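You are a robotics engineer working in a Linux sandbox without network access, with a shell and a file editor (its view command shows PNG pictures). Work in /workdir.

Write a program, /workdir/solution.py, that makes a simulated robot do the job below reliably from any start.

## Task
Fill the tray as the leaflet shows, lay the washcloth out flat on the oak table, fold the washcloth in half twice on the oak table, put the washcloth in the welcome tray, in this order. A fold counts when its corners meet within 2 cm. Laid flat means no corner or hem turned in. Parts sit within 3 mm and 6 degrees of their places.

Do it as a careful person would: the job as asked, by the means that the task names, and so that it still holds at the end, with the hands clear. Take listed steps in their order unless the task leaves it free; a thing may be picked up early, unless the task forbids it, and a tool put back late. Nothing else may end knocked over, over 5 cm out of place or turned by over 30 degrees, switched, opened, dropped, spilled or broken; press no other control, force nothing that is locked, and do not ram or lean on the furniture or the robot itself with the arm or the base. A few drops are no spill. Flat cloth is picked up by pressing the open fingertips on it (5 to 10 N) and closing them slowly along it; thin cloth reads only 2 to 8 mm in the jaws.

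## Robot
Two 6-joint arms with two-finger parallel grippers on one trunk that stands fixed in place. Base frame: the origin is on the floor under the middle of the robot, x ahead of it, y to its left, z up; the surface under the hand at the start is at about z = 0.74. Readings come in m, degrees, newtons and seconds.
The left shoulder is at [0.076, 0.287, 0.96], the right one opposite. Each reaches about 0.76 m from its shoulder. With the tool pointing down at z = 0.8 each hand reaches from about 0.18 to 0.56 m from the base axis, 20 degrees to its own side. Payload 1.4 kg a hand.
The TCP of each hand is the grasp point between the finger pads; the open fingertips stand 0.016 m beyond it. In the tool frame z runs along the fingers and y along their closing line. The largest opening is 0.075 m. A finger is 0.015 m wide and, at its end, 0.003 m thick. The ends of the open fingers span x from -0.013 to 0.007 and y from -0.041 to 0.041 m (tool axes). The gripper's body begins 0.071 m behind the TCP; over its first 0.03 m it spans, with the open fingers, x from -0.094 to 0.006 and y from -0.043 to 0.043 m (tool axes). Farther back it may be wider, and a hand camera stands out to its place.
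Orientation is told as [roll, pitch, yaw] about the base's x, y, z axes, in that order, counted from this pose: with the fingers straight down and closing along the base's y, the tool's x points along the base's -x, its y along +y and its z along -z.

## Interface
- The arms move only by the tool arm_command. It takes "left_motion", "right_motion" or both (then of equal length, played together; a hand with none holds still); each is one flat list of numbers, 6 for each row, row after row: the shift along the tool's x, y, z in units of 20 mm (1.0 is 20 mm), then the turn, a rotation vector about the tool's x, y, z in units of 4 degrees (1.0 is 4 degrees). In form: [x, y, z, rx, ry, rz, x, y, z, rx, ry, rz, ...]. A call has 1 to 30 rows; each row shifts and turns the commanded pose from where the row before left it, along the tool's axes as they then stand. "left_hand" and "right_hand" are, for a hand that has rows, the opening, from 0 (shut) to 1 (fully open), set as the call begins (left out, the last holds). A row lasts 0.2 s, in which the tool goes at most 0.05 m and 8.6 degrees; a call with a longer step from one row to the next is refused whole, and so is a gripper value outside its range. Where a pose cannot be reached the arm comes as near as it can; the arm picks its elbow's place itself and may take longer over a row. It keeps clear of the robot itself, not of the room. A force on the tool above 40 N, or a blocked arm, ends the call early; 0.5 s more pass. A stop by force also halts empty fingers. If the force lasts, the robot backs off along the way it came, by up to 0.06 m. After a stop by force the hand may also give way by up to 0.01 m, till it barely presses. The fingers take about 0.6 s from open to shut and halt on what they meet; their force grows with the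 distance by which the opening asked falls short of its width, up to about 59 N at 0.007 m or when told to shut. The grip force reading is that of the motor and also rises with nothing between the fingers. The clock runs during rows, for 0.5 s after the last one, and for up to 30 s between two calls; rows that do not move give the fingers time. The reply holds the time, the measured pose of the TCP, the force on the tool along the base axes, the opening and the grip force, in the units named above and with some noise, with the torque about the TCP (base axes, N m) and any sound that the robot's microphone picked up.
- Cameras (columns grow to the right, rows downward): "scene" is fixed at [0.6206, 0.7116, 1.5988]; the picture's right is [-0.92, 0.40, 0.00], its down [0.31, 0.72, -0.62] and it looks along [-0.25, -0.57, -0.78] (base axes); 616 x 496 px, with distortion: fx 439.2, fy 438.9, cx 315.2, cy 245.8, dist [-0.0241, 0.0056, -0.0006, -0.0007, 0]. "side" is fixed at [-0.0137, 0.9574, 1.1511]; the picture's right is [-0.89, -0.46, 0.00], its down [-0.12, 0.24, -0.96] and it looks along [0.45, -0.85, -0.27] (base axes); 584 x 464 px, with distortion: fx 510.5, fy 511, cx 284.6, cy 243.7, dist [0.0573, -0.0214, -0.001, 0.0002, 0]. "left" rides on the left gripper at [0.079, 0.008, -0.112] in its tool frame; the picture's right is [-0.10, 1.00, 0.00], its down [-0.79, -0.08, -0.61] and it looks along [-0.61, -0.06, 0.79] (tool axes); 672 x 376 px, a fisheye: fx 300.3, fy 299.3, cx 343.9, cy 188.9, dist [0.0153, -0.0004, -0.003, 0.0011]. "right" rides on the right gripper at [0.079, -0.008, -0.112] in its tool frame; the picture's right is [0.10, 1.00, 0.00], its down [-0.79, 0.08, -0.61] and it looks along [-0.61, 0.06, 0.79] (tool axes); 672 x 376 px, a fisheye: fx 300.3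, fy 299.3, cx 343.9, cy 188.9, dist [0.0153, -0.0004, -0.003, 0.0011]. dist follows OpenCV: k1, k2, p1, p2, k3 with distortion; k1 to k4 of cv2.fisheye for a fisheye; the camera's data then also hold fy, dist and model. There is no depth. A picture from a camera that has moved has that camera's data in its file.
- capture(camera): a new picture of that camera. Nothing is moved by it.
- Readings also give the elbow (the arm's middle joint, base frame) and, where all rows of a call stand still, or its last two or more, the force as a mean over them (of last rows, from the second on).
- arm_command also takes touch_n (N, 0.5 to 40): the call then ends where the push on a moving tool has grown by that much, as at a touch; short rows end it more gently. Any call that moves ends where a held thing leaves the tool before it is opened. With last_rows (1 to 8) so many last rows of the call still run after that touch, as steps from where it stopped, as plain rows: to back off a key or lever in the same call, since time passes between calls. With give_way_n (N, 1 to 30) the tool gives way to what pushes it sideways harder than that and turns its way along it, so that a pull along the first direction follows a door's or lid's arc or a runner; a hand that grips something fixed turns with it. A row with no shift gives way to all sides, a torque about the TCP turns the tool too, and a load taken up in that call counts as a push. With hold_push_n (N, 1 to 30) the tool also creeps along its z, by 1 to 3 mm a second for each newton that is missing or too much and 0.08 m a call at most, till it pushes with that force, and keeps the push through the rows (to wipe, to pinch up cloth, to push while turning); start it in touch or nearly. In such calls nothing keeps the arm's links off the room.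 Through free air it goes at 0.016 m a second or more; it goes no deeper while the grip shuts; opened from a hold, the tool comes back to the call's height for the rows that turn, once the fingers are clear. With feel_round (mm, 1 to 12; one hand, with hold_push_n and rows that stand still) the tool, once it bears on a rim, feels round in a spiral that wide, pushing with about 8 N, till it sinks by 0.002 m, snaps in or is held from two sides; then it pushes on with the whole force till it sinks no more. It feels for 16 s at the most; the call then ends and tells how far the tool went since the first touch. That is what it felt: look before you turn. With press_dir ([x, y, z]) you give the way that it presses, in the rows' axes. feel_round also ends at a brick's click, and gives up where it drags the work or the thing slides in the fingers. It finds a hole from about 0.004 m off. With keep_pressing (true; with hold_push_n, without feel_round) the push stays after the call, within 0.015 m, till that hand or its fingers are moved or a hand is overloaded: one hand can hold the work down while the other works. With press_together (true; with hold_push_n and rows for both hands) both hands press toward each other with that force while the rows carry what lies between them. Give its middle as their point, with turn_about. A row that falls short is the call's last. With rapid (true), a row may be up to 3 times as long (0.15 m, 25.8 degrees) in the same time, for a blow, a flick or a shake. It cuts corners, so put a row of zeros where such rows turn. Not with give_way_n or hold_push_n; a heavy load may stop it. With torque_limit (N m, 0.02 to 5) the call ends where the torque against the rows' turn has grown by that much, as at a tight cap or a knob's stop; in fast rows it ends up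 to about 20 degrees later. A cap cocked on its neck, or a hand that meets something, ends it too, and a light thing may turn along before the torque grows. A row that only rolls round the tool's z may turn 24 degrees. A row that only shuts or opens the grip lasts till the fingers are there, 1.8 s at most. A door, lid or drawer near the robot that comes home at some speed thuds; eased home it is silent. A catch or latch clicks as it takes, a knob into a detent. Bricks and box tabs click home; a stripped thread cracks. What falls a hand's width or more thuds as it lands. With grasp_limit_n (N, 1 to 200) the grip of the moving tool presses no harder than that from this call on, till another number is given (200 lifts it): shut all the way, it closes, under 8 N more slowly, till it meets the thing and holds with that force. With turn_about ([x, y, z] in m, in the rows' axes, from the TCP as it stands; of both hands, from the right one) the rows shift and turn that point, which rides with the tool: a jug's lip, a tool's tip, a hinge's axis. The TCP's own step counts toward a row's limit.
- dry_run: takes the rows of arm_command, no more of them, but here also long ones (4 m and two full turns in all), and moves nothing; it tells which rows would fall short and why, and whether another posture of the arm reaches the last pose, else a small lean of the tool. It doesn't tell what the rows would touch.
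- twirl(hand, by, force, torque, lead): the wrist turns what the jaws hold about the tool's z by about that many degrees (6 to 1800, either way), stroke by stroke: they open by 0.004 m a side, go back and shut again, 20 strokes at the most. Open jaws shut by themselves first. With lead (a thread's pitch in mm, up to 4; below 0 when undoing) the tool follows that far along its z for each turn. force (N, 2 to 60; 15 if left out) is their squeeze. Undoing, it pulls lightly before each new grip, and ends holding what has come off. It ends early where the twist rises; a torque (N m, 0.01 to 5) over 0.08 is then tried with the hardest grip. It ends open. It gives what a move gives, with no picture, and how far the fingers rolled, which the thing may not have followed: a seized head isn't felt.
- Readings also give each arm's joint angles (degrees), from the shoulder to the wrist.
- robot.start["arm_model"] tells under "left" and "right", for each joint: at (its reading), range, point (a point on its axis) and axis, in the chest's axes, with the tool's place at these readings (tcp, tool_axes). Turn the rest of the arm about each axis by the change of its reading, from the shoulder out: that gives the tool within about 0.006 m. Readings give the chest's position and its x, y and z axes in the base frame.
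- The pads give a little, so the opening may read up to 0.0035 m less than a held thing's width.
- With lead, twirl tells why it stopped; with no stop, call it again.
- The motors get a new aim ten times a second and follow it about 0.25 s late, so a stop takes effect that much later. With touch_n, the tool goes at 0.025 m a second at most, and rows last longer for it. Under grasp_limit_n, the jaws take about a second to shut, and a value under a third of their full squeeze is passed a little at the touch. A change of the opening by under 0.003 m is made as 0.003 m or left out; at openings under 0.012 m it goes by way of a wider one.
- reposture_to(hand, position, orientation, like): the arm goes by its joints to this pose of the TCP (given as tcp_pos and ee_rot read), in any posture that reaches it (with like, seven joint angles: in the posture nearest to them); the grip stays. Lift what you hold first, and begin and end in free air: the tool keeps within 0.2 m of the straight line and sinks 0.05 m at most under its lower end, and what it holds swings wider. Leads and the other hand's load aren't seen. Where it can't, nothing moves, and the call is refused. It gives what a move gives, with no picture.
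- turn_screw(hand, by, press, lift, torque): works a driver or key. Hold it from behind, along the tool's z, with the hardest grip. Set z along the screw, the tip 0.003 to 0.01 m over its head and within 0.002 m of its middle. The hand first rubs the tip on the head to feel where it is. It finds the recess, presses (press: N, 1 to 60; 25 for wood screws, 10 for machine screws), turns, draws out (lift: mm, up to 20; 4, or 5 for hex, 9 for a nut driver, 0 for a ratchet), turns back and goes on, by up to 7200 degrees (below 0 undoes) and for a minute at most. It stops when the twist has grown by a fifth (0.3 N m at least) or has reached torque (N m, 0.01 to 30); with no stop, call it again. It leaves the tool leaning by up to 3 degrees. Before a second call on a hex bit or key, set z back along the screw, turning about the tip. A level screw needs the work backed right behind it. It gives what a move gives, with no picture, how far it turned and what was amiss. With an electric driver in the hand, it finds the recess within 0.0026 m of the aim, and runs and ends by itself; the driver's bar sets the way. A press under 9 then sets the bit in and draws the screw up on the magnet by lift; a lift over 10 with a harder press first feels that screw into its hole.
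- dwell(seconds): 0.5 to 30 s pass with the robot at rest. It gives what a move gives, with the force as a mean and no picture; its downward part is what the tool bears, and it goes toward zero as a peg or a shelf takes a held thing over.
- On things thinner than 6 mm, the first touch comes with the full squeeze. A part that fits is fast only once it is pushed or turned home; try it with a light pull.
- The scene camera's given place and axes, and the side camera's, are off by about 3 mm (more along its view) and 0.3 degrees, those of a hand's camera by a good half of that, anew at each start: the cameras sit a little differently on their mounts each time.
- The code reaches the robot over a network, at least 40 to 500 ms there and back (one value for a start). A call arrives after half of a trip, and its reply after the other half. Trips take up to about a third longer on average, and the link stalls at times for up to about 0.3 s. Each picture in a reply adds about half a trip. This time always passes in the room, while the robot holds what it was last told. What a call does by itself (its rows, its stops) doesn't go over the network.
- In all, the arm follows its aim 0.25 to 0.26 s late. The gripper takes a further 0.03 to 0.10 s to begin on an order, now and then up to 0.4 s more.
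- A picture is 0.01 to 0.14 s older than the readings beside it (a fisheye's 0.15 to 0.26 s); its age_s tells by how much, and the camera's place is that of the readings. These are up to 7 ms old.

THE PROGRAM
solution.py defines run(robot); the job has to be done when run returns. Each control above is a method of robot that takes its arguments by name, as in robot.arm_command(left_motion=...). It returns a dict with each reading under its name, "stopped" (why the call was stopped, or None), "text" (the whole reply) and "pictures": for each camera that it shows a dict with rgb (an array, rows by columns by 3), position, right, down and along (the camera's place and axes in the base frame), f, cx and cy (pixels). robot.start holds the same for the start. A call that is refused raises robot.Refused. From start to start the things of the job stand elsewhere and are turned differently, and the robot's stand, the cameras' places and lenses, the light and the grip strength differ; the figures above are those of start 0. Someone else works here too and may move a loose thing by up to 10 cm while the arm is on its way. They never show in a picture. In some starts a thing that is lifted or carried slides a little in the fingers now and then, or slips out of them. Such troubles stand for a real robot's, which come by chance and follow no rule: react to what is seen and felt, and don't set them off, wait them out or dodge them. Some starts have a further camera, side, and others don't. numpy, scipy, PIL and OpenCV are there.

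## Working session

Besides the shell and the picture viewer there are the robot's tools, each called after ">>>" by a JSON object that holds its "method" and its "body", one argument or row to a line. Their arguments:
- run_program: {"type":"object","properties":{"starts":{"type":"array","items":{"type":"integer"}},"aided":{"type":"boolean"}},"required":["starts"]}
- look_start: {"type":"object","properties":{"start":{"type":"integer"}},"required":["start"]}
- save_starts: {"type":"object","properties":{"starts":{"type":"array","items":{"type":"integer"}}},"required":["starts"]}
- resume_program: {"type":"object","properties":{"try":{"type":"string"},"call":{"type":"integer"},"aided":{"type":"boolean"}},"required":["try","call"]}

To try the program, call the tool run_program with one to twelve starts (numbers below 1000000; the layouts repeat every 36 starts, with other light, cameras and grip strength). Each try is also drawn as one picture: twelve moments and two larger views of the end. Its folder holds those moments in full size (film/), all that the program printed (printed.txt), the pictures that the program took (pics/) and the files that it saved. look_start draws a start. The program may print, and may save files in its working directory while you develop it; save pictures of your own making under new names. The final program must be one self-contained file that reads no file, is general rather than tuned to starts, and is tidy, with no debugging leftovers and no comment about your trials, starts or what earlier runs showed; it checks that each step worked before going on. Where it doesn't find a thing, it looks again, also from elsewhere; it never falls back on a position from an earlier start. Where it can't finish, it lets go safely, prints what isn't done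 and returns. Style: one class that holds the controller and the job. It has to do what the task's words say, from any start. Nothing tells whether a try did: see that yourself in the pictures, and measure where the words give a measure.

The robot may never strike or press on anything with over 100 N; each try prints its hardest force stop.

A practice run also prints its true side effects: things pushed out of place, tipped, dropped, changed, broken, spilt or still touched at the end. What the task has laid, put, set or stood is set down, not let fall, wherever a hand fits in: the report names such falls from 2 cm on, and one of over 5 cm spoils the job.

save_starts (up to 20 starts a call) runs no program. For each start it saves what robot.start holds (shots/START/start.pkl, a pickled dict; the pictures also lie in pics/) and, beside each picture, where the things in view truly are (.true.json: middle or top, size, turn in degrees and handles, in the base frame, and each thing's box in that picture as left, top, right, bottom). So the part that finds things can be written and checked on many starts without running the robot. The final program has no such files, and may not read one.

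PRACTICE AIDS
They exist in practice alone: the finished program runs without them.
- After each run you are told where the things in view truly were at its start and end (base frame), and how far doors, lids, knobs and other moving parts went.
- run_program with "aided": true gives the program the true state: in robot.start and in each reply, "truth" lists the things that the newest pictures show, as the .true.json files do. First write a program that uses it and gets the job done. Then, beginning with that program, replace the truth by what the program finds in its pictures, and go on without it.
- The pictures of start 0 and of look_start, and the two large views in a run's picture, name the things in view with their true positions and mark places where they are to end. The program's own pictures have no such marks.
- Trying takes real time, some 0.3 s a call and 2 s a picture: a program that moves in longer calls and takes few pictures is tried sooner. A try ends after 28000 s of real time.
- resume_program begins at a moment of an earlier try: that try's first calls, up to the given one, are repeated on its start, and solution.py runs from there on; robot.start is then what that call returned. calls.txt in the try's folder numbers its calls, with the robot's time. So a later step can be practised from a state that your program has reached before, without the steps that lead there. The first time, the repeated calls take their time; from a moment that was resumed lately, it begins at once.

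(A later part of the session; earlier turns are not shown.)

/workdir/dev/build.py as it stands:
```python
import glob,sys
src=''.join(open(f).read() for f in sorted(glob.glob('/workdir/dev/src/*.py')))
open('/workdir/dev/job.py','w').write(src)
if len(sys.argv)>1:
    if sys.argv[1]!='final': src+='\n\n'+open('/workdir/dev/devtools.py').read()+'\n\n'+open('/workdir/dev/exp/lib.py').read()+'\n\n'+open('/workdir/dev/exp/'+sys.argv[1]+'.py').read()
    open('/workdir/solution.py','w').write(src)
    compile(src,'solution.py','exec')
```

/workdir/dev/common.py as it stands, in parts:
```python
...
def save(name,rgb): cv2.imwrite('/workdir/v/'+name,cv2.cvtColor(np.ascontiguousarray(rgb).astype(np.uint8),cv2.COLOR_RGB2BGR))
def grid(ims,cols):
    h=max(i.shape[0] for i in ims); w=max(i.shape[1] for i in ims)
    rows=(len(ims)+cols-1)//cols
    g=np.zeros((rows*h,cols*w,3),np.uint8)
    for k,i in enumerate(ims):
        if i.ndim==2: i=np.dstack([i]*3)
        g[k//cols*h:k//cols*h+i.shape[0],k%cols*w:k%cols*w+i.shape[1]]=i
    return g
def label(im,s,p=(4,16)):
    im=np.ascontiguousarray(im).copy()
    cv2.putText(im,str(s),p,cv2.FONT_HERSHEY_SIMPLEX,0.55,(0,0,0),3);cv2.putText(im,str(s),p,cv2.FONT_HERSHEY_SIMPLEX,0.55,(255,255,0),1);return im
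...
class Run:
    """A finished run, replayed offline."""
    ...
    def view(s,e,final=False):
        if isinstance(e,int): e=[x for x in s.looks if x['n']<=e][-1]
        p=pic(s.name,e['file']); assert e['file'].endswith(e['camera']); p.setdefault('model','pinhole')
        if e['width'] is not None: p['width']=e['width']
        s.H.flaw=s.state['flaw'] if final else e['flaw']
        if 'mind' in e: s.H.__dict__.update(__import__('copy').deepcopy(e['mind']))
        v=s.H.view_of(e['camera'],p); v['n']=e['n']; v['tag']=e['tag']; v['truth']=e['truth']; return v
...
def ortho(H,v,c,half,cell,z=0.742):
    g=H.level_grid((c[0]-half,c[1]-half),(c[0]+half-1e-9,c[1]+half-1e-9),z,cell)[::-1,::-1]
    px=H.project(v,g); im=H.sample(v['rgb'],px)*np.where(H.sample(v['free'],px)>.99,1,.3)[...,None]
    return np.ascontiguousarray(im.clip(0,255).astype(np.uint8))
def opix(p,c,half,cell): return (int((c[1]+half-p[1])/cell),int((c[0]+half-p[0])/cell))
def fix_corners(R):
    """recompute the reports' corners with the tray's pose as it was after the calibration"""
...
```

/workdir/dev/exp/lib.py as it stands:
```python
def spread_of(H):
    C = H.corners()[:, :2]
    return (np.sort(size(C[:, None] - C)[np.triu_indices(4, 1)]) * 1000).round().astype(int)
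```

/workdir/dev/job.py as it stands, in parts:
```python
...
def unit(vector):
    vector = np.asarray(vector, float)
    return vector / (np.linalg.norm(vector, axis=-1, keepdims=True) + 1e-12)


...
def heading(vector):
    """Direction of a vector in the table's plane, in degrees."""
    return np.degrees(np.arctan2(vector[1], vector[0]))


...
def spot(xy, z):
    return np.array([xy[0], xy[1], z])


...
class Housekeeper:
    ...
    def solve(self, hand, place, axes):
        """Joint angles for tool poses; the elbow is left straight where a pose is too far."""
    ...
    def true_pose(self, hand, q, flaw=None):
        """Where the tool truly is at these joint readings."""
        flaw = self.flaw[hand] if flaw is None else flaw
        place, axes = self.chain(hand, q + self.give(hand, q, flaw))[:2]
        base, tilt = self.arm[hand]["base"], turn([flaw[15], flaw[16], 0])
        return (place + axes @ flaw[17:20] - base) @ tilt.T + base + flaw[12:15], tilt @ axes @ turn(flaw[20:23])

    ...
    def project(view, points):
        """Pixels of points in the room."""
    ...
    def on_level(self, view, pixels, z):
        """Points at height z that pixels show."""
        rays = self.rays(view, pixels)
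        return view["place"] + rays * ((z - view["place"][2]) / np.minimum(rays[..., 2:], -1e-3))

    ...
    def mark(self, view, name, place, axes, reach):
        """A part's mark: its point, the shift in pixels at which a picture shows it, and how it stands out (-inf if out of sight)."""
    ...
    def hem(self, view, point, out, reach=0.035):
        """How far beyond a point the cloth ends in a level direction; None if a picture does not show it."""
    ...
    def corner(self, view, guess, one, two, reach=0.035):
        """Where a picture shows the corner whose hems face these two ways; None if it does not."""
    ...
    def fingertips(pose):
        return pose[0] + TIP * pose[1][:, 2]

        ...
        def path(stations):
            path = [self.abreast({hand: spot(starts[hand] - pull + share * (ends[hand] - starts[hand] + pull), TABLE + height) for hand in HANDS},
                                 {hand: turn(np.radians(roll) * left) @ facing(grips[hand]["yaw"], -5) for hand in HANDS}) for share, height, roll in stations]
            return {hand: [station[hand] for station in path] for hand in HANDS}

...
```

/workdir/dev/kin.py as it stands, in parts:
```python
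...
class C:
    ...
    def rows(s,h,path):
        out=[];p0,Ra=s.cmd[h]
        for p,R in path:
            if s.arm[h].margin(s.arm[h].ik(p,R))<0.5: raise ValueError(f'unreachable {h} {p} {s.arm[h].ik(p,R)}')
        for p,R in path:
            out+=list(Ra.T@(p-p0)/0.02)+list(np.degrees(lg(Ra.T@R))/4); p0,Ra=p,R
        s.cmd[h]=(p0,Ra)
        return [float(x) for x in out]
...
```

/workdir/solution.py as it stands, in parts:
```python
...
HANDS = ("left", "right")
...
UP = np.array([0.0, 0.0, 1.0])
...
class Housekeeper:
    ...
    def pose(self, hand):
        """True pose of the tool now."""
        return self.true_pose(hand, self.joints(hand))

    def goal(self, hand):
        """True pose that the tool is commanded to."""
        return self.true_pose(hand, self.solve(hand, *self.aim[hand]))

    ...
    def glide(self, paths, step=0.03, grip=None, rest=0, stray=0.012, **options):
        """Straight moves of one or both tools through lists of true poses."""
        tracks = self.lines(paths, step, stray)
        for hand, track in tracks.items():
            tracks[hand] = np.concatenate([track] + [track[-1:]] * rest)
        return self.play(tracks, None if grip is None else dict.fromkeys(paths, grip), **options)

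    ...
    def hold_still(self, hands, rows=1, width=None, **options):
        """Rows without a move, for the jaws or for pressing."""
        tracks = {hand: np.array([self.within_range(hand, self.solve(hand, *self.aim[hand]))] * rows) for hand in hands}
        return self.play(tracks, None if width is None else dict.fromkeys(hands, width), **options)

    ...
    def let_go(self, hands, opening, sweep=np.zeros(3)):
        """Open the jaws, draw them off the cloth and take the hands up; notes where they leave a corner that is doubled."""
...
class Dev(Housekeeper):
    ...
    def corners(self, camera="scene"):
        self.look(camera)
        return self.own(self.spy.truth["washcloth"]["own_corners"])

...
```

```bash
cd /workdir/dev; cat > t99.py <<'E'
import sys
from common import *
import job as jb
ims=[];rows=[]
for d in sorted(glob.glob('/workdir/runs/049_*')):
    R=Run(os.path.basename(d)); H=R.H; L=R.log
    pk=[e for e in R.looks if e.get('peek')=='left' and e['tag']=='fold2']
    if not pk: continue
    fix_corners(R)
    for e in pk:
        ov=[x for x in L if x.get('report')=='over' and x['n']>e['n']][0]; fin=[x for x in L if x.get('report')=='fold2' and x['n']>e['n']][0]
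        f1=[x for x in L if x.get('report')=='fold1' and x['n']<e['n']][-1]
        F=f1['corners']; o=np.argsort(F[:,1]); o=np.r_[o[:2][np.argsort(F[o[:2],2])],o[2:][np.argsort(F[o[2:],2])]]
        F=F[o]; le=jb.unit(jb.spot(F[2]-F[0],0)); ah=np.cross(le,jb.UP)
        O=ov['corners'][o]; E=fin['corners'][o]; v=R.view(e['n'])
        p=jb.spot(O[2],.744)
        hs=[H.hem(v,p-x*ah,le,.03) for x in (.02,.04,.06)]; hs=[np.nan if h is None else h*1000 for h in hs]
        c=H.corner(v,p,ah,le,.03)
        t=[x for x in L if x['n']<ov['n'] and 'pose' in x][-1]['pose']['left']; t=t[0]+.016*t[1][:,2]
        r=hs+([np.nan]*2 if c is None else [(c-p)@ah*1000,(c-p)@le*1000])+[(O[3]-O[2])@le*1000,(O[3]-O[2])@ah*1000,(E[0]-t)@le*1000,(E[0]-t)@ah*1000,*((v['place']-p)*1000)]
        rows.append(r); print(R.name[9:].rjust(3),' '.join('%4.0f'%x for x in r))
        im=mark(H,v,O,(255,0,0)); ims.append(label(im[:300,120:600],R.name[4:]))
A=np.array(rows); print(np.nanmean(A,0).round(1),np.nanstd(A,0).round(1))
save('a.png',grid(ims,3))
E
python3 t99.py
```

```text
  0    5    6    7   28    1    1    8   37   53 -134   50  113
  1   -5   -5   -3  nan  nan   -3   -1   22   43 -153   12   87
 11   -3   -2   -2  nan  nan    2   23   24   19 -147   22   86
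 12   -0   -0   -0  nan  nan    2   -3   21   49 -134   60  111
 13    6    6    7  nan  nan    3    1   19   46 -147   32   99
 14    8    8    6   17    6    8    1   24   36 -128   59  116
 15   -0   -1   -1   23    1    4    0   25   40 -171   -4   89
 16    9    7    5   19    8    9   -3   26   30 -171   14   86
  2    7    5    4   19    6    6   -2   28   35 -180  -12   75
  7    6    5    4   26    5    2    2   24   25 -171    9   73
  9   10    5    5   20   11   11    1   22   37 -164   27   99
[   3.4    2.6    2.4   21.7    5.4    4.1    2.4   24.6   37.6 -154.5   24.4   94. ] [ 4.8  4.1  3.5  3.8  3.3  3.9  7.1  4.4  9.8 17.  23.  14.2]
```

View /workdir/v/a.png

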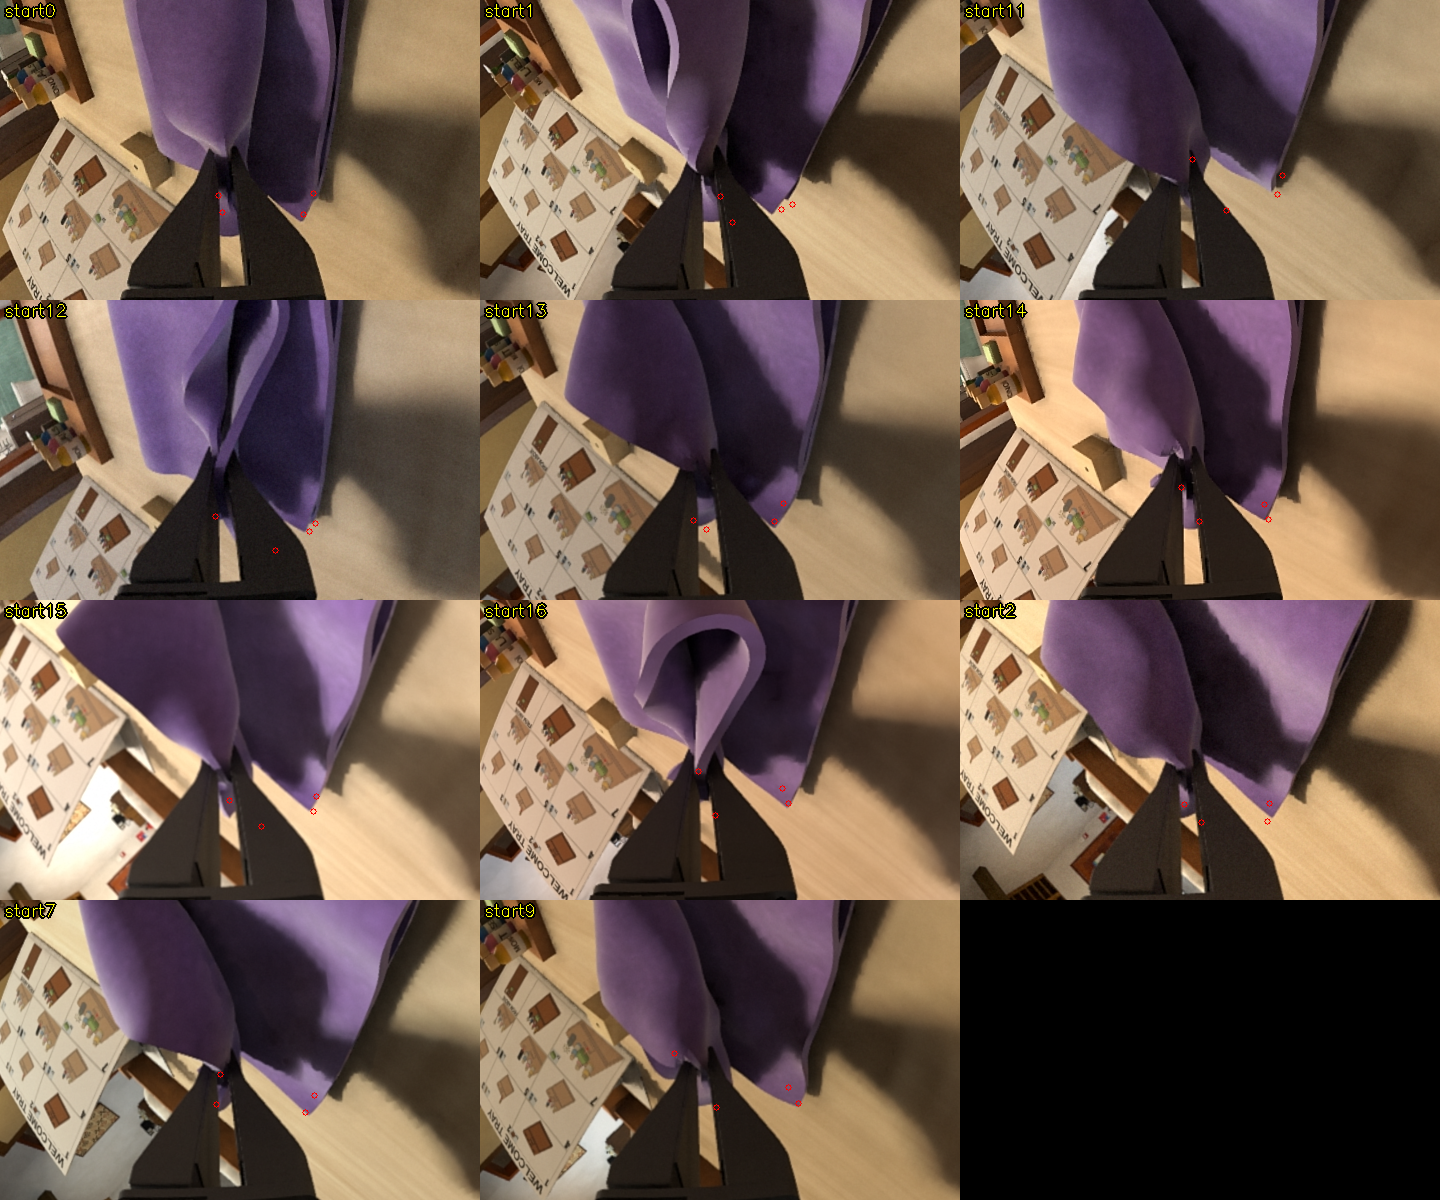

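```bash
cd /workdir/dev; cat > t100.py <<'E'
import sys
from common import *
import job as jb
print('run n | tip-FR x y z (pressed) | NR-FR x y | Fz pressed | yaw pitch roll | shut tip dy | w | FL slide, FR dz')
for d in sorted(sum([glob.glob(f'/workdir/runs/{a}_*') for a in sys.argv[1].split(',')],[])):
    if not os.path.exists(d+'/log.pkl'): continue
    R=Run(os.path.basename(d)); H=R.H; L=R.log; fix_corners(R)
    reps=[e for e in L if 'report' in e and e['report']!='short']
    def at(n,h='left'):
        e=[e for e in L if e['n']<n and 'pose' in e][-1]; p,Rr=e['pose'][h]; return p+.016*Rr[:,2],Rr,e['reply'][h+'_gripper_width'],e['reply'][h+'_ft_force']
    for k,e in enumerate(reps):
        if e['tag']=='fold2' and e['report']=='pinched':
            F=reps[k-1]['corners']; o=np.argsort(F[:,1]); o=np.r_[o[:2][np.argsort(F[o[:2],2])],o[2:][np.argsort(F[o[2:],2])]]
            F=F[o]; le=jb.unit(jb.spot(F[2]-F[0],0)); M=np.array([np.cross(le,jb.UP),le,jb.UP])*1000
            P=e['corners'][o]
            t00,R0,_,f=at(e['n']-2); t0=at(e['n']-1)[0]; w=at(e['n'])[2]
            y=R0[:,1]*np.sign(R0[1,1])
            print(f"{R.name:>12} {e['n']:4d} |",'%4.0f %3.0f %3.0f'%tuple(M@(t00-F[0])),'| %3.0f %3.0f'%tuple((M@(F[1]-F[0]))[:2]),'| %4.1f'%f[2],'| %4.0f %4.0f %4.1f'%(jb.heading(y)-jb.heading(le),np.degrees(np.arcsin(R0[0,2])),np.degrees(np.arcsin(y[2]))),'| %3.0f'%(M@(t0-t00))[1],'| %4.1f'%(w*1000),'| %3.0f %3.0f'%((M@(P[2]-F[2]))[1],(M@(P[0]-F[0]))[2]))
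E
python3 t100.py 049,051
```

```text
run n | tip-FR x y z (pressed) | NR-FR x y | Fz pressed | yaw pitch roll | shut tip dy | w | FL slide, FR dz
  049_start0  748 |  -48  29   1 |  -4   5 |  8.6 |   -2   10  0.7 |   1 |  8.4 | -14   2
  049_start1  401 |  -39  18   1 |   5  -1 | 10.5 |    1   25  0.3 |   5 |  7.4 |  -6  16
 049_start11  711 |  -21  21  -3 |  12   9 |  8.3 |   -0   25  0.2 |   5 |  5.0 |  -9   2
 049_start12  344 |  -44  20   2 |  -1   8 |  8.7 |    0    5  0.2 |   6 |  6.2 |  -7   2
 049_start13  578 |  -45  21  -4 |  -2   5 |  9.8 |   -1   15  0.5 |   7 |  8.4 |  -8   4
 049_start14  532 |  -35  23   0 |  13  11 |  8.1 |    1    5  0.6 |   3 |  6.3 | -13  11
 049_start15  340 |  -29  21   3 |   6  10 |  9.4 |    2   24  0.3 |   4 |  7.5 | -13  12
 049_start16  585 |  -31  21   2 |   9  17 |  8.8 |    3   25  0.3 |   9 |  6.1 |  -6   9
  049_start2  335 |  -35  17  -0 |   5   8 |  7.8 |    0   29  0.4 |  11 |  7.7 |  -6  19
  049_start7  495 |  -27  17   1 |   5   8 |  8.6 |    0   30 -0.1 |  11 |  7.4 |  -6   7
  049_start9  339 |  -32  32   2 |  16  17 |  8.0 |    2   20  0.7 |   4 |  6.7 |  -6   2
  051_start0  170 |  -37  26   0 |  -8  13 |  9.0 |   -2   10 -0.2 |   5 |  4.4 |  -7   0
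  051_start0  193 |  -32  28  -0 |  -4   9 |  7.2 |    1   10 -0.2 |   6 |  4.0 |  -6   0
  051_start0  216 |  -34  27   0 |  -6   1 |  8.8 |    1    9  0.4 |  -0 |  3.6 |  -8  12
  051_start0  385 |  -33  26   0 |   1  13 |  9.4 |    1   15  0.2 |   7 |  4.0 | -10   1
  051_start1  140 |  -37  27   2 |   0   8 |  8.4 |    0   20  0.0 |   0 |  8.1 | -16   0
  051_start1  422 |  -35  27  -1 |   5  15 |  7.2 |    1   20  0.1 |   4 |  4.1 | -20   0
  051_start1  443 |  -32  25   1 |  -1  11 |  8.9 |    1   25 -0.0 |   3 |  6.3 |  -9  -1
 051_start16  132 |  -39  28  -0 |  -0  13 |  7.8 |    0   20  0.4 |   7 |  3.7 | -19   0
 051_start16  155 |  -37  26   0 |  -0  10 |  8.5 |   -0   25  0.3 |   3 |  7.5 |  -8   0
 051_start16  579 |  -38  27  -1 |   7  12 |  9.6 |    0   19  0.1 |   5 |  4.3 | -11  16
 051_start16  603 |  -35  27  -1 |   9   3 |  6.9 |   -0   19 -0.1 |   3 |  7.1 | -10   3
 051_start17  194 |  -37  28  -0 |   7  14 |  9.1 |    0   10 -0.0 |   7 |  3.8 |  -9   0
 051_start17  215 |  -33  29   0 |   9  12 |  7.5 |    1   10  0.5 |   3 |  5.9 | -13   2
 051_start19  177 |  -32  27  -2 |   1   9 |  7.7 |    2   15 -0.2 |  10 |  3.7 | -10   0
 051_start19  198 |  -32  27  -1 |  -4   6 |  8.4 |    2   14  0.2 |   3 |  7.7 |  -9   0
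 051_start19  386 |  -41  26  -1 |  -8  12 |  7.8 |    0   15  0.1 |   4 |  6.6 |  -3   6
  051_start2  112 |  -27  27   1 |  16  19 |  9.3 |    1   35  0.3 |   7 |  7.6 |  -8   4
  051_start2  398 |  -43  24  -0 |  -3  14 | 11.5 |    4   34 -0.2 |  -0 |  4.3 | -17  16
  051_start2  429 |  -38  19  -6 |   0   4 | 12.4 |    3   39 -0.2 |  -1 |  6.8 |   1   4
 051_start22  270 |  -41  26   1 | -10  14 |  8.6 |   -1   25 -0.2 |   5 |  6.2 | -10  11
 051_start22  468 |  -43  25  -3 | -16   9 |  9.2 |   -1   15  0.2 |   6 |  4.8 |  -9   0
  051_start9  283 |  -36  26   2 |   4  11 |  9.5 |    1   20  0.3 |   3 |  7.5 | -13   4
```

```bash
cd /workdir/dev; cat > t101.py <<'E'
import sys
from common import *
import job as jb
rows=[]
for d in sorted(glob.glob('/workdir/runs/049_*')):
    R=Run(os.path.basename(d)); H=R.H; L=R.log
    pk=[e for e in R.looks if e.get('peek')=='left' and e['tag']=='fold2']
    for e in pk:
        ov=[x for x in L if x.get('report')=='over' and x['n']>e['n']][0]
        r=[]
        for n in (e['n'],ov['n']):
            x=[x for x in L if x['n']<n and 'pose' in x][-1]; H.flaw=e['flaw']
            g=H.true_pose('left',H.solve('left',*x['aim']['left']))
            r+=list((H.fingertips(g)-H.fingertips(x['pose']['left']))*1000)
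        rows.append(r); print(R.name[9:].rjust(3),' '.join('%5.1f'%x for x in r))
A=np.array(rows); print(A.mean(0).round(1),A.std(0).round(1),(A[:,3:]-A[:,:3]).std(0))
E
python3 t101.py
```

```text
  0   2.3  -5.0  -3.9   1.1  -5.2  -4.7
  1   0.3   0.7  -1.2   0.7   0.9  -2.0
 11  -7.2   1.0  -1.6  -7.4   1.9  -1.7
 12   1.7  -0.4   1.4   1.4  -0.5  -0.4
 13   1.7  -2.4   1.7   1.0  -2.2  -0.9
 14   0.0  -0.5  -3.1  -0.5  -1.3  -3.6
 15  -3.5   0.5  -3.6  -2.9  -0.0  -3.6
 16  -1.9  -0.4  -0.4  -1.7  -0.0  -0.5
  2   0.2   3.3   3.4   0.0   2.8   4.3
  7  -4.6   3.4   3.4  -5.2   3.1   1.2
  9   2.0  -0.1  -5.8   2.6  -1.0  -5.0
[-0.8  0.  -0.9 -1.  -0.1 -1.5] [3.  2.3 2.9 2.9 2.3 2.6] [0.544 0.509 1.076]
```

```bash
cd /workdir/dev; cat > t102.py <<'E'
import sys
from common import *
import job as jb
rows={'left':[],'right':[]}
print('per hand: lag short(xyz) lag over(xyz) | w | over tip-F (x y z) | final N-tip (x y) | N-F (x y) | F moved x | lean')
for d in sorted(sum([glob.glob(f'/workdir/runs/{a}_*') for a in sys.argv[1].split(',')],[])):
    R=Run(os.path.basename(d)); H=R.H; L=R.log; fix_corners(R)
    reps=[e for e in L if 'report' in e]
    for k,e in enumerate(reps):
        if e['tag']=='fold1' and e['report']=='short' and k+2<len(reps) and reps[k+1]['report']=='over':
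            P=reps[k-1]['corners']; o=np.argsort(P[:,0]); o=np.r_[o[:2][np.argsort(-P[o[:2],1])],o[2:][np.argsort(-P[o[2:],1])]]
            O,E=reps[k+1]['corners'][o],reps[k+2]['corners'][o]; H.flaw=e['flaw']; line=f"{R.name[2:3]}_{R.name[9:]:<2}"
            for i,h in enumerate(jb.HANDS):
                r=[]
                for n in (e['n'],reps[k+1]['n']):
                    x=[x for x in L if x['n']<n and 'pose' in x][-1]
                    g=H.true_pose(h,H.solve(h,*x['aim'][h])); t=H.fingertips(x['pose'][h])
                    r+=list((H.fingertips(g)-t)*1000)
                r+=[x['reply'][h+'_gripper_width']*1000,*((t-O[2+i])*1000),*((E[i]-t)[:2]*1000),*((E[i]-E[2+i])[:2]*1000),(E[2+i]-O[2+i])[0]*1000,np.degrees(np.arcsin(x['pose'][h][1][0,2]))]
                rows[h].append(r); line+=' || '+' '.join('%3.0f'%x for x in r[3:6])+' %.1f '%r[6]+' '.join('%3.0f'%x for x in r[7:])
            print(line)
for h in rows:
    A=np.array(rows[h]); print(h,A.mean(0).round(1),'\n',A.std(0).round(1),(A[:,3:6]-A[:,:3]).std(0)); print(np.corrcoef(A.T)[[10,12,13]].round(1))
E
python3 t102.py 049,051
```

```text
per hand: lag short(xyz) lag over(xyz) | w | over tip-F (x y z) | final N-tip (x y) | N-F (x y) | F moved x | lean
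9_0  ||  -1   1 -10 3.6 -25 -13  20  31  14   6   1   0 -16 ||   0  -3   3 4.4 -35  26  10  27 -22  -4   5  -4   5
9_1  ||  -1   4  -5 4.8 -36 -10   3  33  15  -4   6   1 -14 ||  -3  -5  -2 5.6 -31  17  15  36 -18   5  -1   0 -13
9_11 ||  -9   9  -3 2.2 -25 -18  16  48  19  23   1   0 -15 ||  -1  -6  -3 4.8 -33  28   8  46 -20  12   9   1  -5
9_12 ||  -1   3  -2 3.0 -29  -7  13  26   8  -2   1  -1 -17 ||   2  -5   2 4.6 -29  27  11  28 -20  -0   8  -1  -1
9_13 ||  -1   4  -2 4.9 -27 -10   8  23  12  -5   2   1 -16 ||  -5  -7  -3 4.6 -32  23  15  31 -17  -2   5   1   0
9_14 ||  -1   3  -6 3.6 -35  -6  13  33  15  -2   8  -0 -14 ||   3  -1  -0 3.6 -33  24  13  46 -12  13  11   0  14
9_15 ||  -1   4  -4 4.9 -32 -14  14  31  20  -2   7   1 -16 ||  -0  -5  -5 4.1 -34  20  18  39  -9   5  11   0  -9
9_16 ||  -0   3  -4 4.4 -36 -12  11  32  21  -3  10  -1 -17 ||  -0  -6  -3 3.7 -29  26  16  36  -9   8  17  -1  -0
9_2  ||   0   6   0 4.7 -32 -22  11  29  28  -5   6   2 -16 ||  -0  -4  -2 4.9 -38  27  15  42 -18   4   9   0  -6
9_7  ||  -6   6  -1 5.0 -27 -15  14  27  18   0   3  -1 -17 ||  -1  -2  -5 4.5 -33  26  17  38 -18   5   8   0 -13
9_9  ||   0   5  -8 4.3 -37 -19  19  36  30  -1  11   0 -16 ||  -0  -7  -0 2.6 -28  27  13  43  -9  15  18   0  -0
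1_0  ||  -0   3   0 4.8 -29  -8  10  26  17  -4  10   1 -17 ||   3  -5   4 4.8 -38  28   9  23 -17  -8  13  -7  -6
1_0  ||  -1   3   1 3.6 -32  -6  11  31  15  -1   9   0 -14 ||   0  -5   1 3.6 -30  28  12  31 -16   1  13  -0 -10
1_1  ||  -1   5  -4 4.8 -35 -12  15  35  16  -1   4   1 -15 ||   1  -1   0 4.8 -34  23  13  35 -16   0   8   1 -10
1_1  ||   1   1  -2 4.8 -38  -3  15  37  14  -1  10   0 -14 ||   1  -2  -4 4.8 -35  29  14  40 -15   6  15  -1 -13
1_16 ||  -2   3  -2 4.8 -32  -7  11  27  16  -5   9   0 -17 ||  -0  -2  -2 4.8 -35  28  15  36 -15  -0  13   1 -10
1_16 ||  -1   2  -1 3.6 -30  -4   9  29  14  -1  10   0 -15 ||   2  -4  -3 4.9 -34  35  15  42 -24   8  11   0 -10
1_17 ||  -2   0  -1 3.6 -27 -10  14  31  21   4  11   0 -18 ||  -0  -2  -3 4.9 -38  29  16  43 -15   6  14  -1  -1
1_19 ||  -2   7  -1 2.6 -28 -12  14  22  13  -6   1   0 -15 ||  -1  -4  -4 5.1 -48  22  16  41 -17   1   9  -8  -9
1_19 ||  -1   6  -3 4.8 -34 -14  16  33  17  -1   2   0 -18 ||   4  -4  -3 2.6 -30  25  15  20 -13  -9  12  -1  -6
1_2  ||  -1   6  -4 4.7 -37 -13  13  40  25   3  12   0 -15 ||  -1  -9  -5 3.4 -40  29  18  54  -9  14  20   0 -13
1_2  ||  11   6  13 2.3 -36  -7  -7   9  23 -30  14   3 -12 ||   2  10   4 4.9 -36  13   8  32   2  -3  14  -1  -9
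1_22 ||  -2   2  -1 4.8 -35 -12  15  30  12  -4  -0  -1 -15 ||   3   2   0 3.5 -35  30  13  24 -16 -10  14  -1 -14
1_22 ||  -1   3  -1 4.6 -39  -9  11  34  11  -5   2   0 -14 ||   6   2   3 2.9 -28  33   6  13 -23 -15  10   0 -11
1_9  ||  -3   2   0 3.8 -29 -10   8  25  20  -4  10   0 -14 ||  -1  -1   0 3.5 -37  29  13  40 -19   4  11  -1 -10
left [ -1.1   3.8  -0.7  -1.1   3.9  -2.1   4.1 -32.1 -11.   11.9  30.3  17.4  -2.    6.4   0.2 -15.4] 
 [2.9 1.7 4.1 3.2 2.  4.  0.9 4.1 4.5 5.2 6.9 5.1 8.  4.2 0.9 1.5] [1.035 1.219 1.167]
[[-0.6  0.1 -0.7 -0.6  0.1 -0.7  0.2 -0.1 -0.3  0.7  1.   0.1  0.8 -0.2 -0.4 -0.1]
 [-0.9  0.1 -0.7 -0.8  0.1 -0.7 -0.   0.4 -0.3  0.7  0.8 -0.   1.  -0.4 -0.5 -0.4]
 [ 0.5 -0.2  0.3  0.5 -0.2  0.3  0.  -0.3  0.3 -0.4 -0.2  0.6 -0.4  1.   0.3  0.1]]
right [  0.6  -2.8  -0.4   0.5  -3.1  -1.2   4.2 -34.1  26.1  13.4  35.4 -15.5   2.3  11.1  -0.9  -6.4] 
 [1.9 3.7 2.1 2.2 3.7 2.8 0.8 4.3 4.5 3.1 9.  5.4 7.5 4.4 2.2 6.6] [1.793 1.27  2.059]
[[-0.4 -0.4 -0.4 -0.5 -0.3 -0.6  0.2 -0.4 -0.   0.5  1.   0.2  0.9  0.2  0.2  0.1]
 [-0.4 -0.5 -0.5 -0.5 -0.5 -0.5  0.1 -0.  -0.   0.4  0.9  0.2  1.   0.2  0.3  0.2]
 [ 0.4  0.  -0.2  0.3  0.  -0.  -0.5 -0.1  0.3  0.1  0.2  0.6  0.2  1.   0.  -0.1]]
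```

```bash
cd /workdir/dev; cat > t103.py <<'E'
import sys
from common import *
import job as jb
rows={'left':[],'right':[]}
print('per hand: pressed tip-N (x,y,z) Fz roll| shut dx | F slide | Dflap | w | held N-tip(x,y,z) | over N-tip (x,z) | final N-tip x')
for d in sorted(sum([glob.glob(f'/workdir/runs/{a}_*') for a in sys.argv[1].split(',')],[])):
    R=Run(os.path.basename(d)); H=R.H; L=R.log; fix_corners(R)
    reps=[e for e in L if 'report' in e]
    def at(n,h):
        e=[e for e in L if e['n']<n and 'pose' in e][-1]; p,Rr=e['pose'][h]; return p+.016*Rr[:,2],Rr,e['reply'][h+'_gripper_width'],e['reply'][h+'_ft_force']
    for k,e in enumerate(reps):
        if e['tag']=='fold1' and e['report']=='short' and k+2<len(reps) and reps[k+1]['report']=='over':
            P=reps[k-1]['corners']; o=np.argsort(P[:,0]); o=np.r_[o[:2][np.argsort(-P[o[:2],1])],o[2:][np.argsort(-P[o[2:],1])]]
            F=reps[k-2]['corners'][o]; P=P[o]; n=reps[k-1]['n']
            O,E=reps[k+1]['corners'][o],reps[k+2]['corners'][o]; H.flaw=e['flaw']; line=f"{R.name[2:3]}_{R.name[9:]:<2}"
            for i,h in enumerate(jb.HANDS):
                t0,R0,_,f=at(n-2,h); t1=at(n-1,h)[0]; t2,_,w,_=at(n,h); t3=at(reps[k+1]['n'],h)[0]
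                y=R0[:,1]*np.sign(R0[0,1])
                r=[*((t0-F[i])*1000),f[2],np.degrees(np.arcsin(y[2])),(t1-t0)[0]*1000,(P[2+i]-F[2+i])[0]*1000,297-(P[2+i]-t2)[0]*1000,w*1000,*((P[i]-t2)*1000),*((O[i]-t3)[::2]*1000),(E[i]-t3)[0]*1000]
                rows[h].append(r); line+=' || '+' '.join('%3.0f'%x for x in r[:8])+' %.1f '%r[8]+' '.join('%3.0f'%x for x in r[9:])
            print(line)
for h in rows:
    A=np.array(rows[h]); print(h,A.mean(0).round(1),'\n',A.std(0).round(1)); print(np.corrcoef(A.T)[-1].round(1))
E
python3 t103.py 049,051
```

```text
per hand: pressed tip-N (x,y,z) Fz roll| shut dx | F slide | Dflap | w | held N-tip(x,y,z) | over N-tip (x,z) | final N-tip x
9_0  ||  18 -18  -1   2  -0   2 -16  36 3.6 -11  18  -0 -11  -5  31 ||  12  22  -2  14   0   4  -6  32 4.4  -6 -22   1  -7   1  27
9_1  ||  14 -16  -8   6  -0   1 -14  38 4.8  -1  16   1   0   0  33 ||  16  22  -3   9   0  -1 -16  32 5.6  -6 -21  -0  -5  -1  36
9_11 ||  23 -25  -4  11   1  -1 -13  37 2.4 -24  12  -9 -27   2  48 ||  14  18  -3   9   0   0 -13  33 4.9   0 -18  -2   0  -2  46
9_12 ||  11 -17  -2   6   0   2 -18  29 3.4  -1  12   1  -2  -3  26 ||  18  21  -3   8   0   4  -9  32 4.8  -5 -21   1  -5  -4  28
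9_13 ||  18 -15  -3   9   0   6 -13  34 4.9 -10  14   1 -11  -4  23 ||  18  20   2  15   0   3 -13  35 4.9  -4 -19  -0  -6   3  31
9_14 ||  14 -17  -1   6   0   0 -15  31 3.6   0  15  -2  -0  -2  33 ||  15  17  -6   8   0   1 -17  32 3.6  -2 -17   1  -3   1  46
9_15 ||  12 -18  -2   6  -0   3 -13  32 4.9  -5  16   2  -6  -1  31 ||  13  19  -2   9   0   1 -10  30 4.3   3 -15  -1   2  -6  39
9_16 ||  17 -23  -2   8   0   1 -11  32 4.4  -8  22  -4  -9  -3  32 ||  14  19  -2   7  -0   0 -13  30 4.1   0 -18  -1   1  -1  36
9_2  ||  14 -21  -6   7  -0   1 -15  35 4.7 -11  19   6 -11   3  29 ||  13  21   1  12   0   7  -6  29 4.9  -1 -20  -1  -0   4  42
9_7  ||  18 -24  -2  11   0  -1 -15  34 5.1  -5  21  -1  -7  -3  27 ||  10  20  -0   8  -0   1 -14  25 4.5   2 -22  -2   0  -5  38
9_9  ||  12 -32  -3   5   0   2 -15  29 4.3 -15  23  -7 -13 -10  36 ||  10  12  -1   8  -0   1 -13  28 2.9   5 -15  -1   2   2  43
1_0  ||  15 -21  -3   9  -0   4 -15  32 4.8 -11  19   2 -10  -2  26 ||  13  16  -2  10   0   6  -9  28 4.8  -1 -14  -2  -2  -5  23
1_0  ||  13 -19 -10   8  -0   5 -13  28 3.6  -3  20   2  -3  -0  31 ||  13  17  -0  11   0   7 -14  28 3.6  -1 -15  -2  -3  -4  31
1_1  ||  14 -20  -4   6  -0   1 -13  31 4.8   1  20   1   0  -0  35 ||  12  20  -4   8  -0   3 -12  29 5.2  -0 -18   1  -1  -1  35
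1_1  ||  13 -20  -5   5  -0   1 -14  29 4.8   2  17   0   1  -3  37 ||  14  16  -3   8  -0   0 -14  30 4.8  -1 -17   0  -3  -3  40
1_16 ||  15 -21  -4   9  -0   4 -11  30 4.9  -3  20  -1  -4  -0  27 ||  12  16  -2   7  -0   3 -13  26 4.9   1 -16   0   1  -2  36
1_16 ||  14 -20  -2   8  -0   5 -11  31 3.7  -2  19  -1  -3   2  29 ||  15  18  -4   7  -0   1 -18  40 4.9  -8 -11  -8 -12  -5  42
1_17 ||  14 -19  -6   8  -0   3  -6  32 3.6  -2  19   0  -3  -1  31 ||  16  18  -7   8   0   2  -8  28 5.1   1 -18  -1   1  -5  43
1_19 ||   6 -17  -7   4  -1   2 -22  35 2.6  -0  10   2   0   2  22 ||  14  18  -2   8   0   4  -8  33 5.3  -1 -15  -0  -4  -4  41
1_19 ||  16 -19  -8   4   0   3 -15  31 5.1  -8  17   2  -8  -1  33 ||  11  19  -1   8   0   3  -8  31 2.9  -1 -12  -0  -3  -3  20
1_2  ||  17 -20  -6   5   0  -0 -15  31 4.7 -11  14   1 -12  -4  40 ||   7  19  -0   9   0   3 -12  28 3.4   3 -11  10   6  11  54
1_2  ||   9 -18  -7   8  -1   3 -10  21 2.3   3  12  10   4   7   9 ||  13   9  -2   8  -0   3  -2  26 5.0   2  -5  -2   0  -0  32
1_22 ||  18 -16  -3   7   0   1 -16  33 4.9  -5  15  -2  -3   0  30 ||  15  15  -2   7  -0   5 -16  29 3.6  -2 -12   1  -2  -2  24
1_22 ||  15 -18  -7   7   0   3 -14  30 4.6  -3  17  -1  -2  -2  34 ||  11  14  -3   9  -0   6 -16  29 2.9  -1 -10   5  -2   2  13
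1_9  ||  14 -21  -6  10   0   4 -13  29 3.8  -1  20   3  -1   5  25 ||  17  17  -5   7  -0   1  -6  30 3.5   2 -13   2   1  -4  40
left [ 14.6 -19.7  -4.5   7.1  -0.1   2.1 -13.8  31.6   4.2  -5.3  17.1   0.3  -5.7  -1.   30.3] 
 [3.3 3.4 2.4 2.2 0.4 1.8 2.9 3.4 0.8 6.1 3.3 3.6 6.5 3.4 6.9]
[ 0.5 -0.4  0.1 -0.2  0.6 -0.4 -0.   0.4  0.2 -0.5  0.1 -0.7 -0.6 -0.4  1. ]
right [ 13.4  17.6  -2.3   8.9  -0.    2.7 -11.4  30.1   4.4  -0.8 -15.8  -0.1  -1.8  -1.3  35.4] 
 [2.5 2.9 1.9 2.1 0.2 2.2 4.  3.1 0.8 3.1 4.1 3.  3.5 3.7 9. ]
[-0.1  0.1 -0.1 -0.2  0.1 -0.5 -0.1  0.1  0.2  0.3 -0.2 -0.   0.3  0.2  1. ]
```

```bash
cd /workdir/dev; cat go.sh; sed -n 200,240p devtools.py; grep -n "def retreat" -A12 src/*.py | cut -d- -f3- | head -20;  grep -n "def clear_pose" -A12 src/*.py | cut -d- -f3-; grep -n "def withdraw" -A14 src/*.py | cut -d- -f3-; for s in 22 2 17 0 19; do echo $s $(grep -h "over open" ../runs/051_start$s/notes.txt | cut -d' ' -f1,2 | tr '\n' ' '); done
```

```text
#!/bin/bash
# go.sh EXP RUN CALL "python assignments"
cd /workdir/dev; python3 build.py $1; printf '\nRESUME = ("%s", %s)\n%s\n' "$2" "$3" "$4" >> /workdir/solution.py

            def __getattr__(self, name):
                return getattr(robot, name)
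        keeper = Dev(Shim())
        keeper.now = now
        keeper.restore(*RESUME)
        keeper.spy.calls = RESUME[1]
    else:
        keeper = Dev(robot)
    try:
        experiment(keeper)
    except Exception:
        print("\n".join(l for l in traceback.format_exc().splitlines() if not l.startswith("    "))[-500:])
    finally:
        keeper.dump()
src/g_parts.py:151:    def retreat(tools):
        """The direction in which a tool comes to a grasp and leaves it."""
        return unit(0.35 * UP - tools[..., 2])

    def strain(self, hand, places, tools, opening, skip):
        """Cost of tool poses at the table, with the way there and up; infinite where they cannot be had."""
        if len(places) > 20000:
            return np.concatenate([self.strain(hand, *half, skip) for half in zip(*(np.array_split(rows, 2) for rows in (places, tools, opening)))])
        shifts = np.stack([0 * places, 0.025 * self.retreat(tools), 0.05 * self.retreat(tools), 0 * places + 0.04 * UP])
        q = self.joints_for(hand, places + shifts, np.broadcast_to(tools, (4,) + tools.shape))
        slack = self.slack(hand, q).min(0)
        cost = np.where(slack > 2.5, 1.5 * ramp(slack, 14, 2) ** 2 + (q[0, :, 4] - np.pi / 2) ** 2 + 0.1 * abs(q[0, :, 5]), np.inf)
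        for width in np.unique(opening[np.isfinite(cost)]):
src/g_parts.py:228:    def clear_pose(self, hand, place, axes, way=UP, below=0.0):
        """The first pose along a way from this one in which the hand and its load are above the clutter."""
        for far in np.arange(0.05, 0.3, 0.01):
            there = place + far * way
            if there[2] - max(below, 0.03) > TABLE + CLUTTER + 0.005:
                tool = self.eased(hand, there, axes, JAW)
                if self.room(hand, self.joints_for(hand, there, tool), JAW, ["arm"]) > 0.01:
                    return there, tool
        raise RuntimeError(f"no room over the table for the {hand} hand")

    def take(self, plan):
        """Grasp and lift a part as planned; False, with the hand clear again, if it is not where it was thought to be.

src/g_parts.py:365:    def withdraw(self, hands=HANDS):
        """Take empty hands above the clutter, by way of a step aside if they are in each other's way."""
        for hand in hands:
            for _ in range(3):
                try:
                    self.rise(hand)
                    break
                except RuntimeError:
                    place, tool = self.goal(hand)
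                    place = place + [0.015 * np.sign(0.4 - place[0]), -0.03 * self.arm[hand]["side"], 0.015]
                    self.move(hand, place, self.eased(hand, place, tool))

    def set_down(self, plan):
        """Stand or lay the held part on a level face; False if it is not seen to stay as it was put."""
        hand, name = plan["hand"], plan["name"]
22 [250 t=568] [279 t=639] [448 t=1014] [477 t=1078]
2 [93 t=190] [123 t=241] [378 t=773] [438 t=883]
17 [175 t=371] [226 t=475]
0 [150 t=352] [367 t=857]
19 [157 t=348] [209 t=464] [367 t=806] [397 t=864]
```

```bash
cd /workdir/dev; cat > exp/rel.py <<'E'
import os
def experiment(H):
    path = "/workdir/dev/variant.txt"
    todo = open(path).read().split()
    open(path, "w").write(" ".join(todo[1:]))
    rise, opening, shift, sx, sz = (float(x) / 1000 for x in todo[0].split(",")[2:])
    ahead = np.array([1.0, 0, 0])
    C = H.corners(); o = np.argsort(C[:, 0]); o = np.r_[o[:2][np.argsort(-C[o[:2], 1])], o[2:][np.argsort(-C[o[2:], 1])]]
    tips = np.array([H.fingertips(H.pose(h)) for h in HANDS])
    def show(what):
        C = H.corners()[o]
        print(what, ((C[:2] - tips) * 1000).round().astype(int).tolist(), end=" ")
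    print(todo[0], end=" ")
    if rise:
        H.glide({h: [(H.goal(h)[0] + rise * UP, None)] for h in HANDS}, 0.01, stray=0.06)
    if shift:
        H.glide({h: [(H.goal(h)[0] + shift * ahead, None)] for h in HANDS}, shift / 1.9, grip=opening, stray=0.06)
    else:
        H.hold_still(HANDS, 1, opening)
    show("open")
    H.let_go(HANDS, opening, sx * ahead + sz * UP)
    show("end")
    H.dump = lambda: None
_todo = open("/workdir/dev/variant.txt").read().split()[0].split(",")
RESUME = ("051_start" + _todo[0], int(_todo[1]))
E
python3 build.py rel; tail -5 ../solution.py; grep -n "^RESUME" ../solution.py
python3 - <<'E'
V=["4,60,0,0,0","4,45,20,0,0","4,60,0,20,20","8,30,0,0,0"]
open('/workdir/dev/variant.txt','w').write(" ".join(f"{s},{v}" for s in ("2,93","17,175","0,150") for v in V))
E
```

```text
    H.let_go(HANDS, opening, sx * ahead + sz * UP)
    show("end")
    H.dump = lambda: None
_todo = open("/workdir/dev/variant.txt").read().split()[0].split(",")
RESUME = ("051_start" + _todo[0], int(_todo[1]))
2520:RESUME = None
2752:RESUME = ("051_start" + _todo[0], int(_todo[1]))
```

>>> {"method": "resume_program", "body": {
  "try": "051_start2",
  "call": 93,
  "aided": true
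}}

```text
start 2: the program ran to its end; ended at 195 s after 7 calls; force stops 0; side effects: none; picture: runs/052_start2/film.png
truly, at the start (base frame, m): monoi flask middle [0.57, -0.413, 0.779], turned -4.0 degrees; lotion flask middle [0.284, -0.101, 0.779], turned 36.0 degrees; bath salts flask middle [0.321, -0.497, 0.779], turned 110.0 degrees; guest soap middle [0.409, -0.483, 0.752], turned -86.0 degrees; bud vase middle [0.503, -0.156, 0.764], turned 74.0 degrees; tiare flower middle [0.622, -0.193, 0.751], turned -72.0 degrees; washcloth middle [0.376, -0.016, 0.758], its own corners [[0.353, 0.076, 0.743], [0.408, -0.004, 0.743], [0.492, -0.113, 0.743], [0.249, -0.022, 0.743]], 34% lying open; oak table top [0.525, 0.225, 0.74], turned -90.0 degrees; welcome tray top [0.333, -0.325, 0.746], turned -90.0 degrees; welcome tray middle [0.38, -0.325, 0.751], turned -90.0 degrees; flower block middle [0.575, -0.095, 0.754], turned -90.0 degrees
truly, at the end (base frame, m): monoi flask middle [0.57, -0.413, 0.779], turned -4.0 degrees; lotion flask middle [0.301, -0.185, 0.755], turned -65.0 degrees; bath salts flask middle [0.321, -0.497, 0.779], turned 110.0 degrees; guest soap middle [0.409, -0.483, 0.752], turned -86.0 degrees; bud vase middle [0.503, -0.156, 0.764], turned 74.0 degrees; tiare flower middle [0.622, -0.193, 0.751], turned -72.0 degrees; washcloth middle [0.442, 0.038, 0.747], its own corners [[0.49, 0.186, 0.747], [0.519, -0.109, 0.743], [0.533, -0.089, 0.749], [0.494, 0.198, 0.758]], 51% lying open; oak table top [0.525, 0.225, 0.74], turned -90.0 degrees; welcome tray top [0.333, -0.325, 0.746], turned -90.0 degrees; flower block middle [0.575, -0.095, 0.754], turned -90.0 degrees; welcome tray middle [0.38,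 -0.325, 0.751], turned -90.0 degrees; orange t-shirt middle [0.412, 0.449, 0.766], its own corners (two of the hem, then the upper outer ends) [[0.43, 0.441, 0.741], [0.396, 0.5, 0.741], [0.374, 0.536, 0.745], [0.479, 0.376, 0.741]], the middle of its top edge [0.412, 0.564, 0.741], 24% lying open; leaflet middle [0.754, -0.275, 0.873], turned -90.0 degrees
2,93,4,60,0,0,0 open [[30, 20, 13], [21, -2, 26]] end [[40, 25, -2], [54, -9, -12]]
```

```bash
cd /workdir/dev; cat > t104.py <<'E'
import sys
from common import *
import job as jb
ims=[]
for a in sys.argv[1:]:
    name,n=a.split(':'); R=Run(name); H=R.H; fix_corners(R); n=int(n)
    es=[e for e in R.looks if e['n']<=n]
    rs=[e for e in es if e['camera']=='right'][-2:]
    for e in rs: ims.append(label(R.view(e['n'])['rgb'][:,100:580],f"{name} {e['n']}"))
    f=[e for e in R.log if e.get('report')=='fold1' and e['n']>n][0]
    v=R.view(f['cloth_views'][0]); c=f['outline'].mean(0); im=ortho(H,v,c,.188,.001,.748)
    for p in f['corners']:
        g=H.on_level(v,H.project(v,p[None]),.748)[0]; cv2.circle(im,opix(g,c,.188,.001),3,(255,0,0),1)
    ims.append(im)
save('a.png',grid(ims,3))
E
python3 t104.py 051_start2:93 051_start17:175 051_start22:448 051_start0:150
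```

```text
(no output)
```

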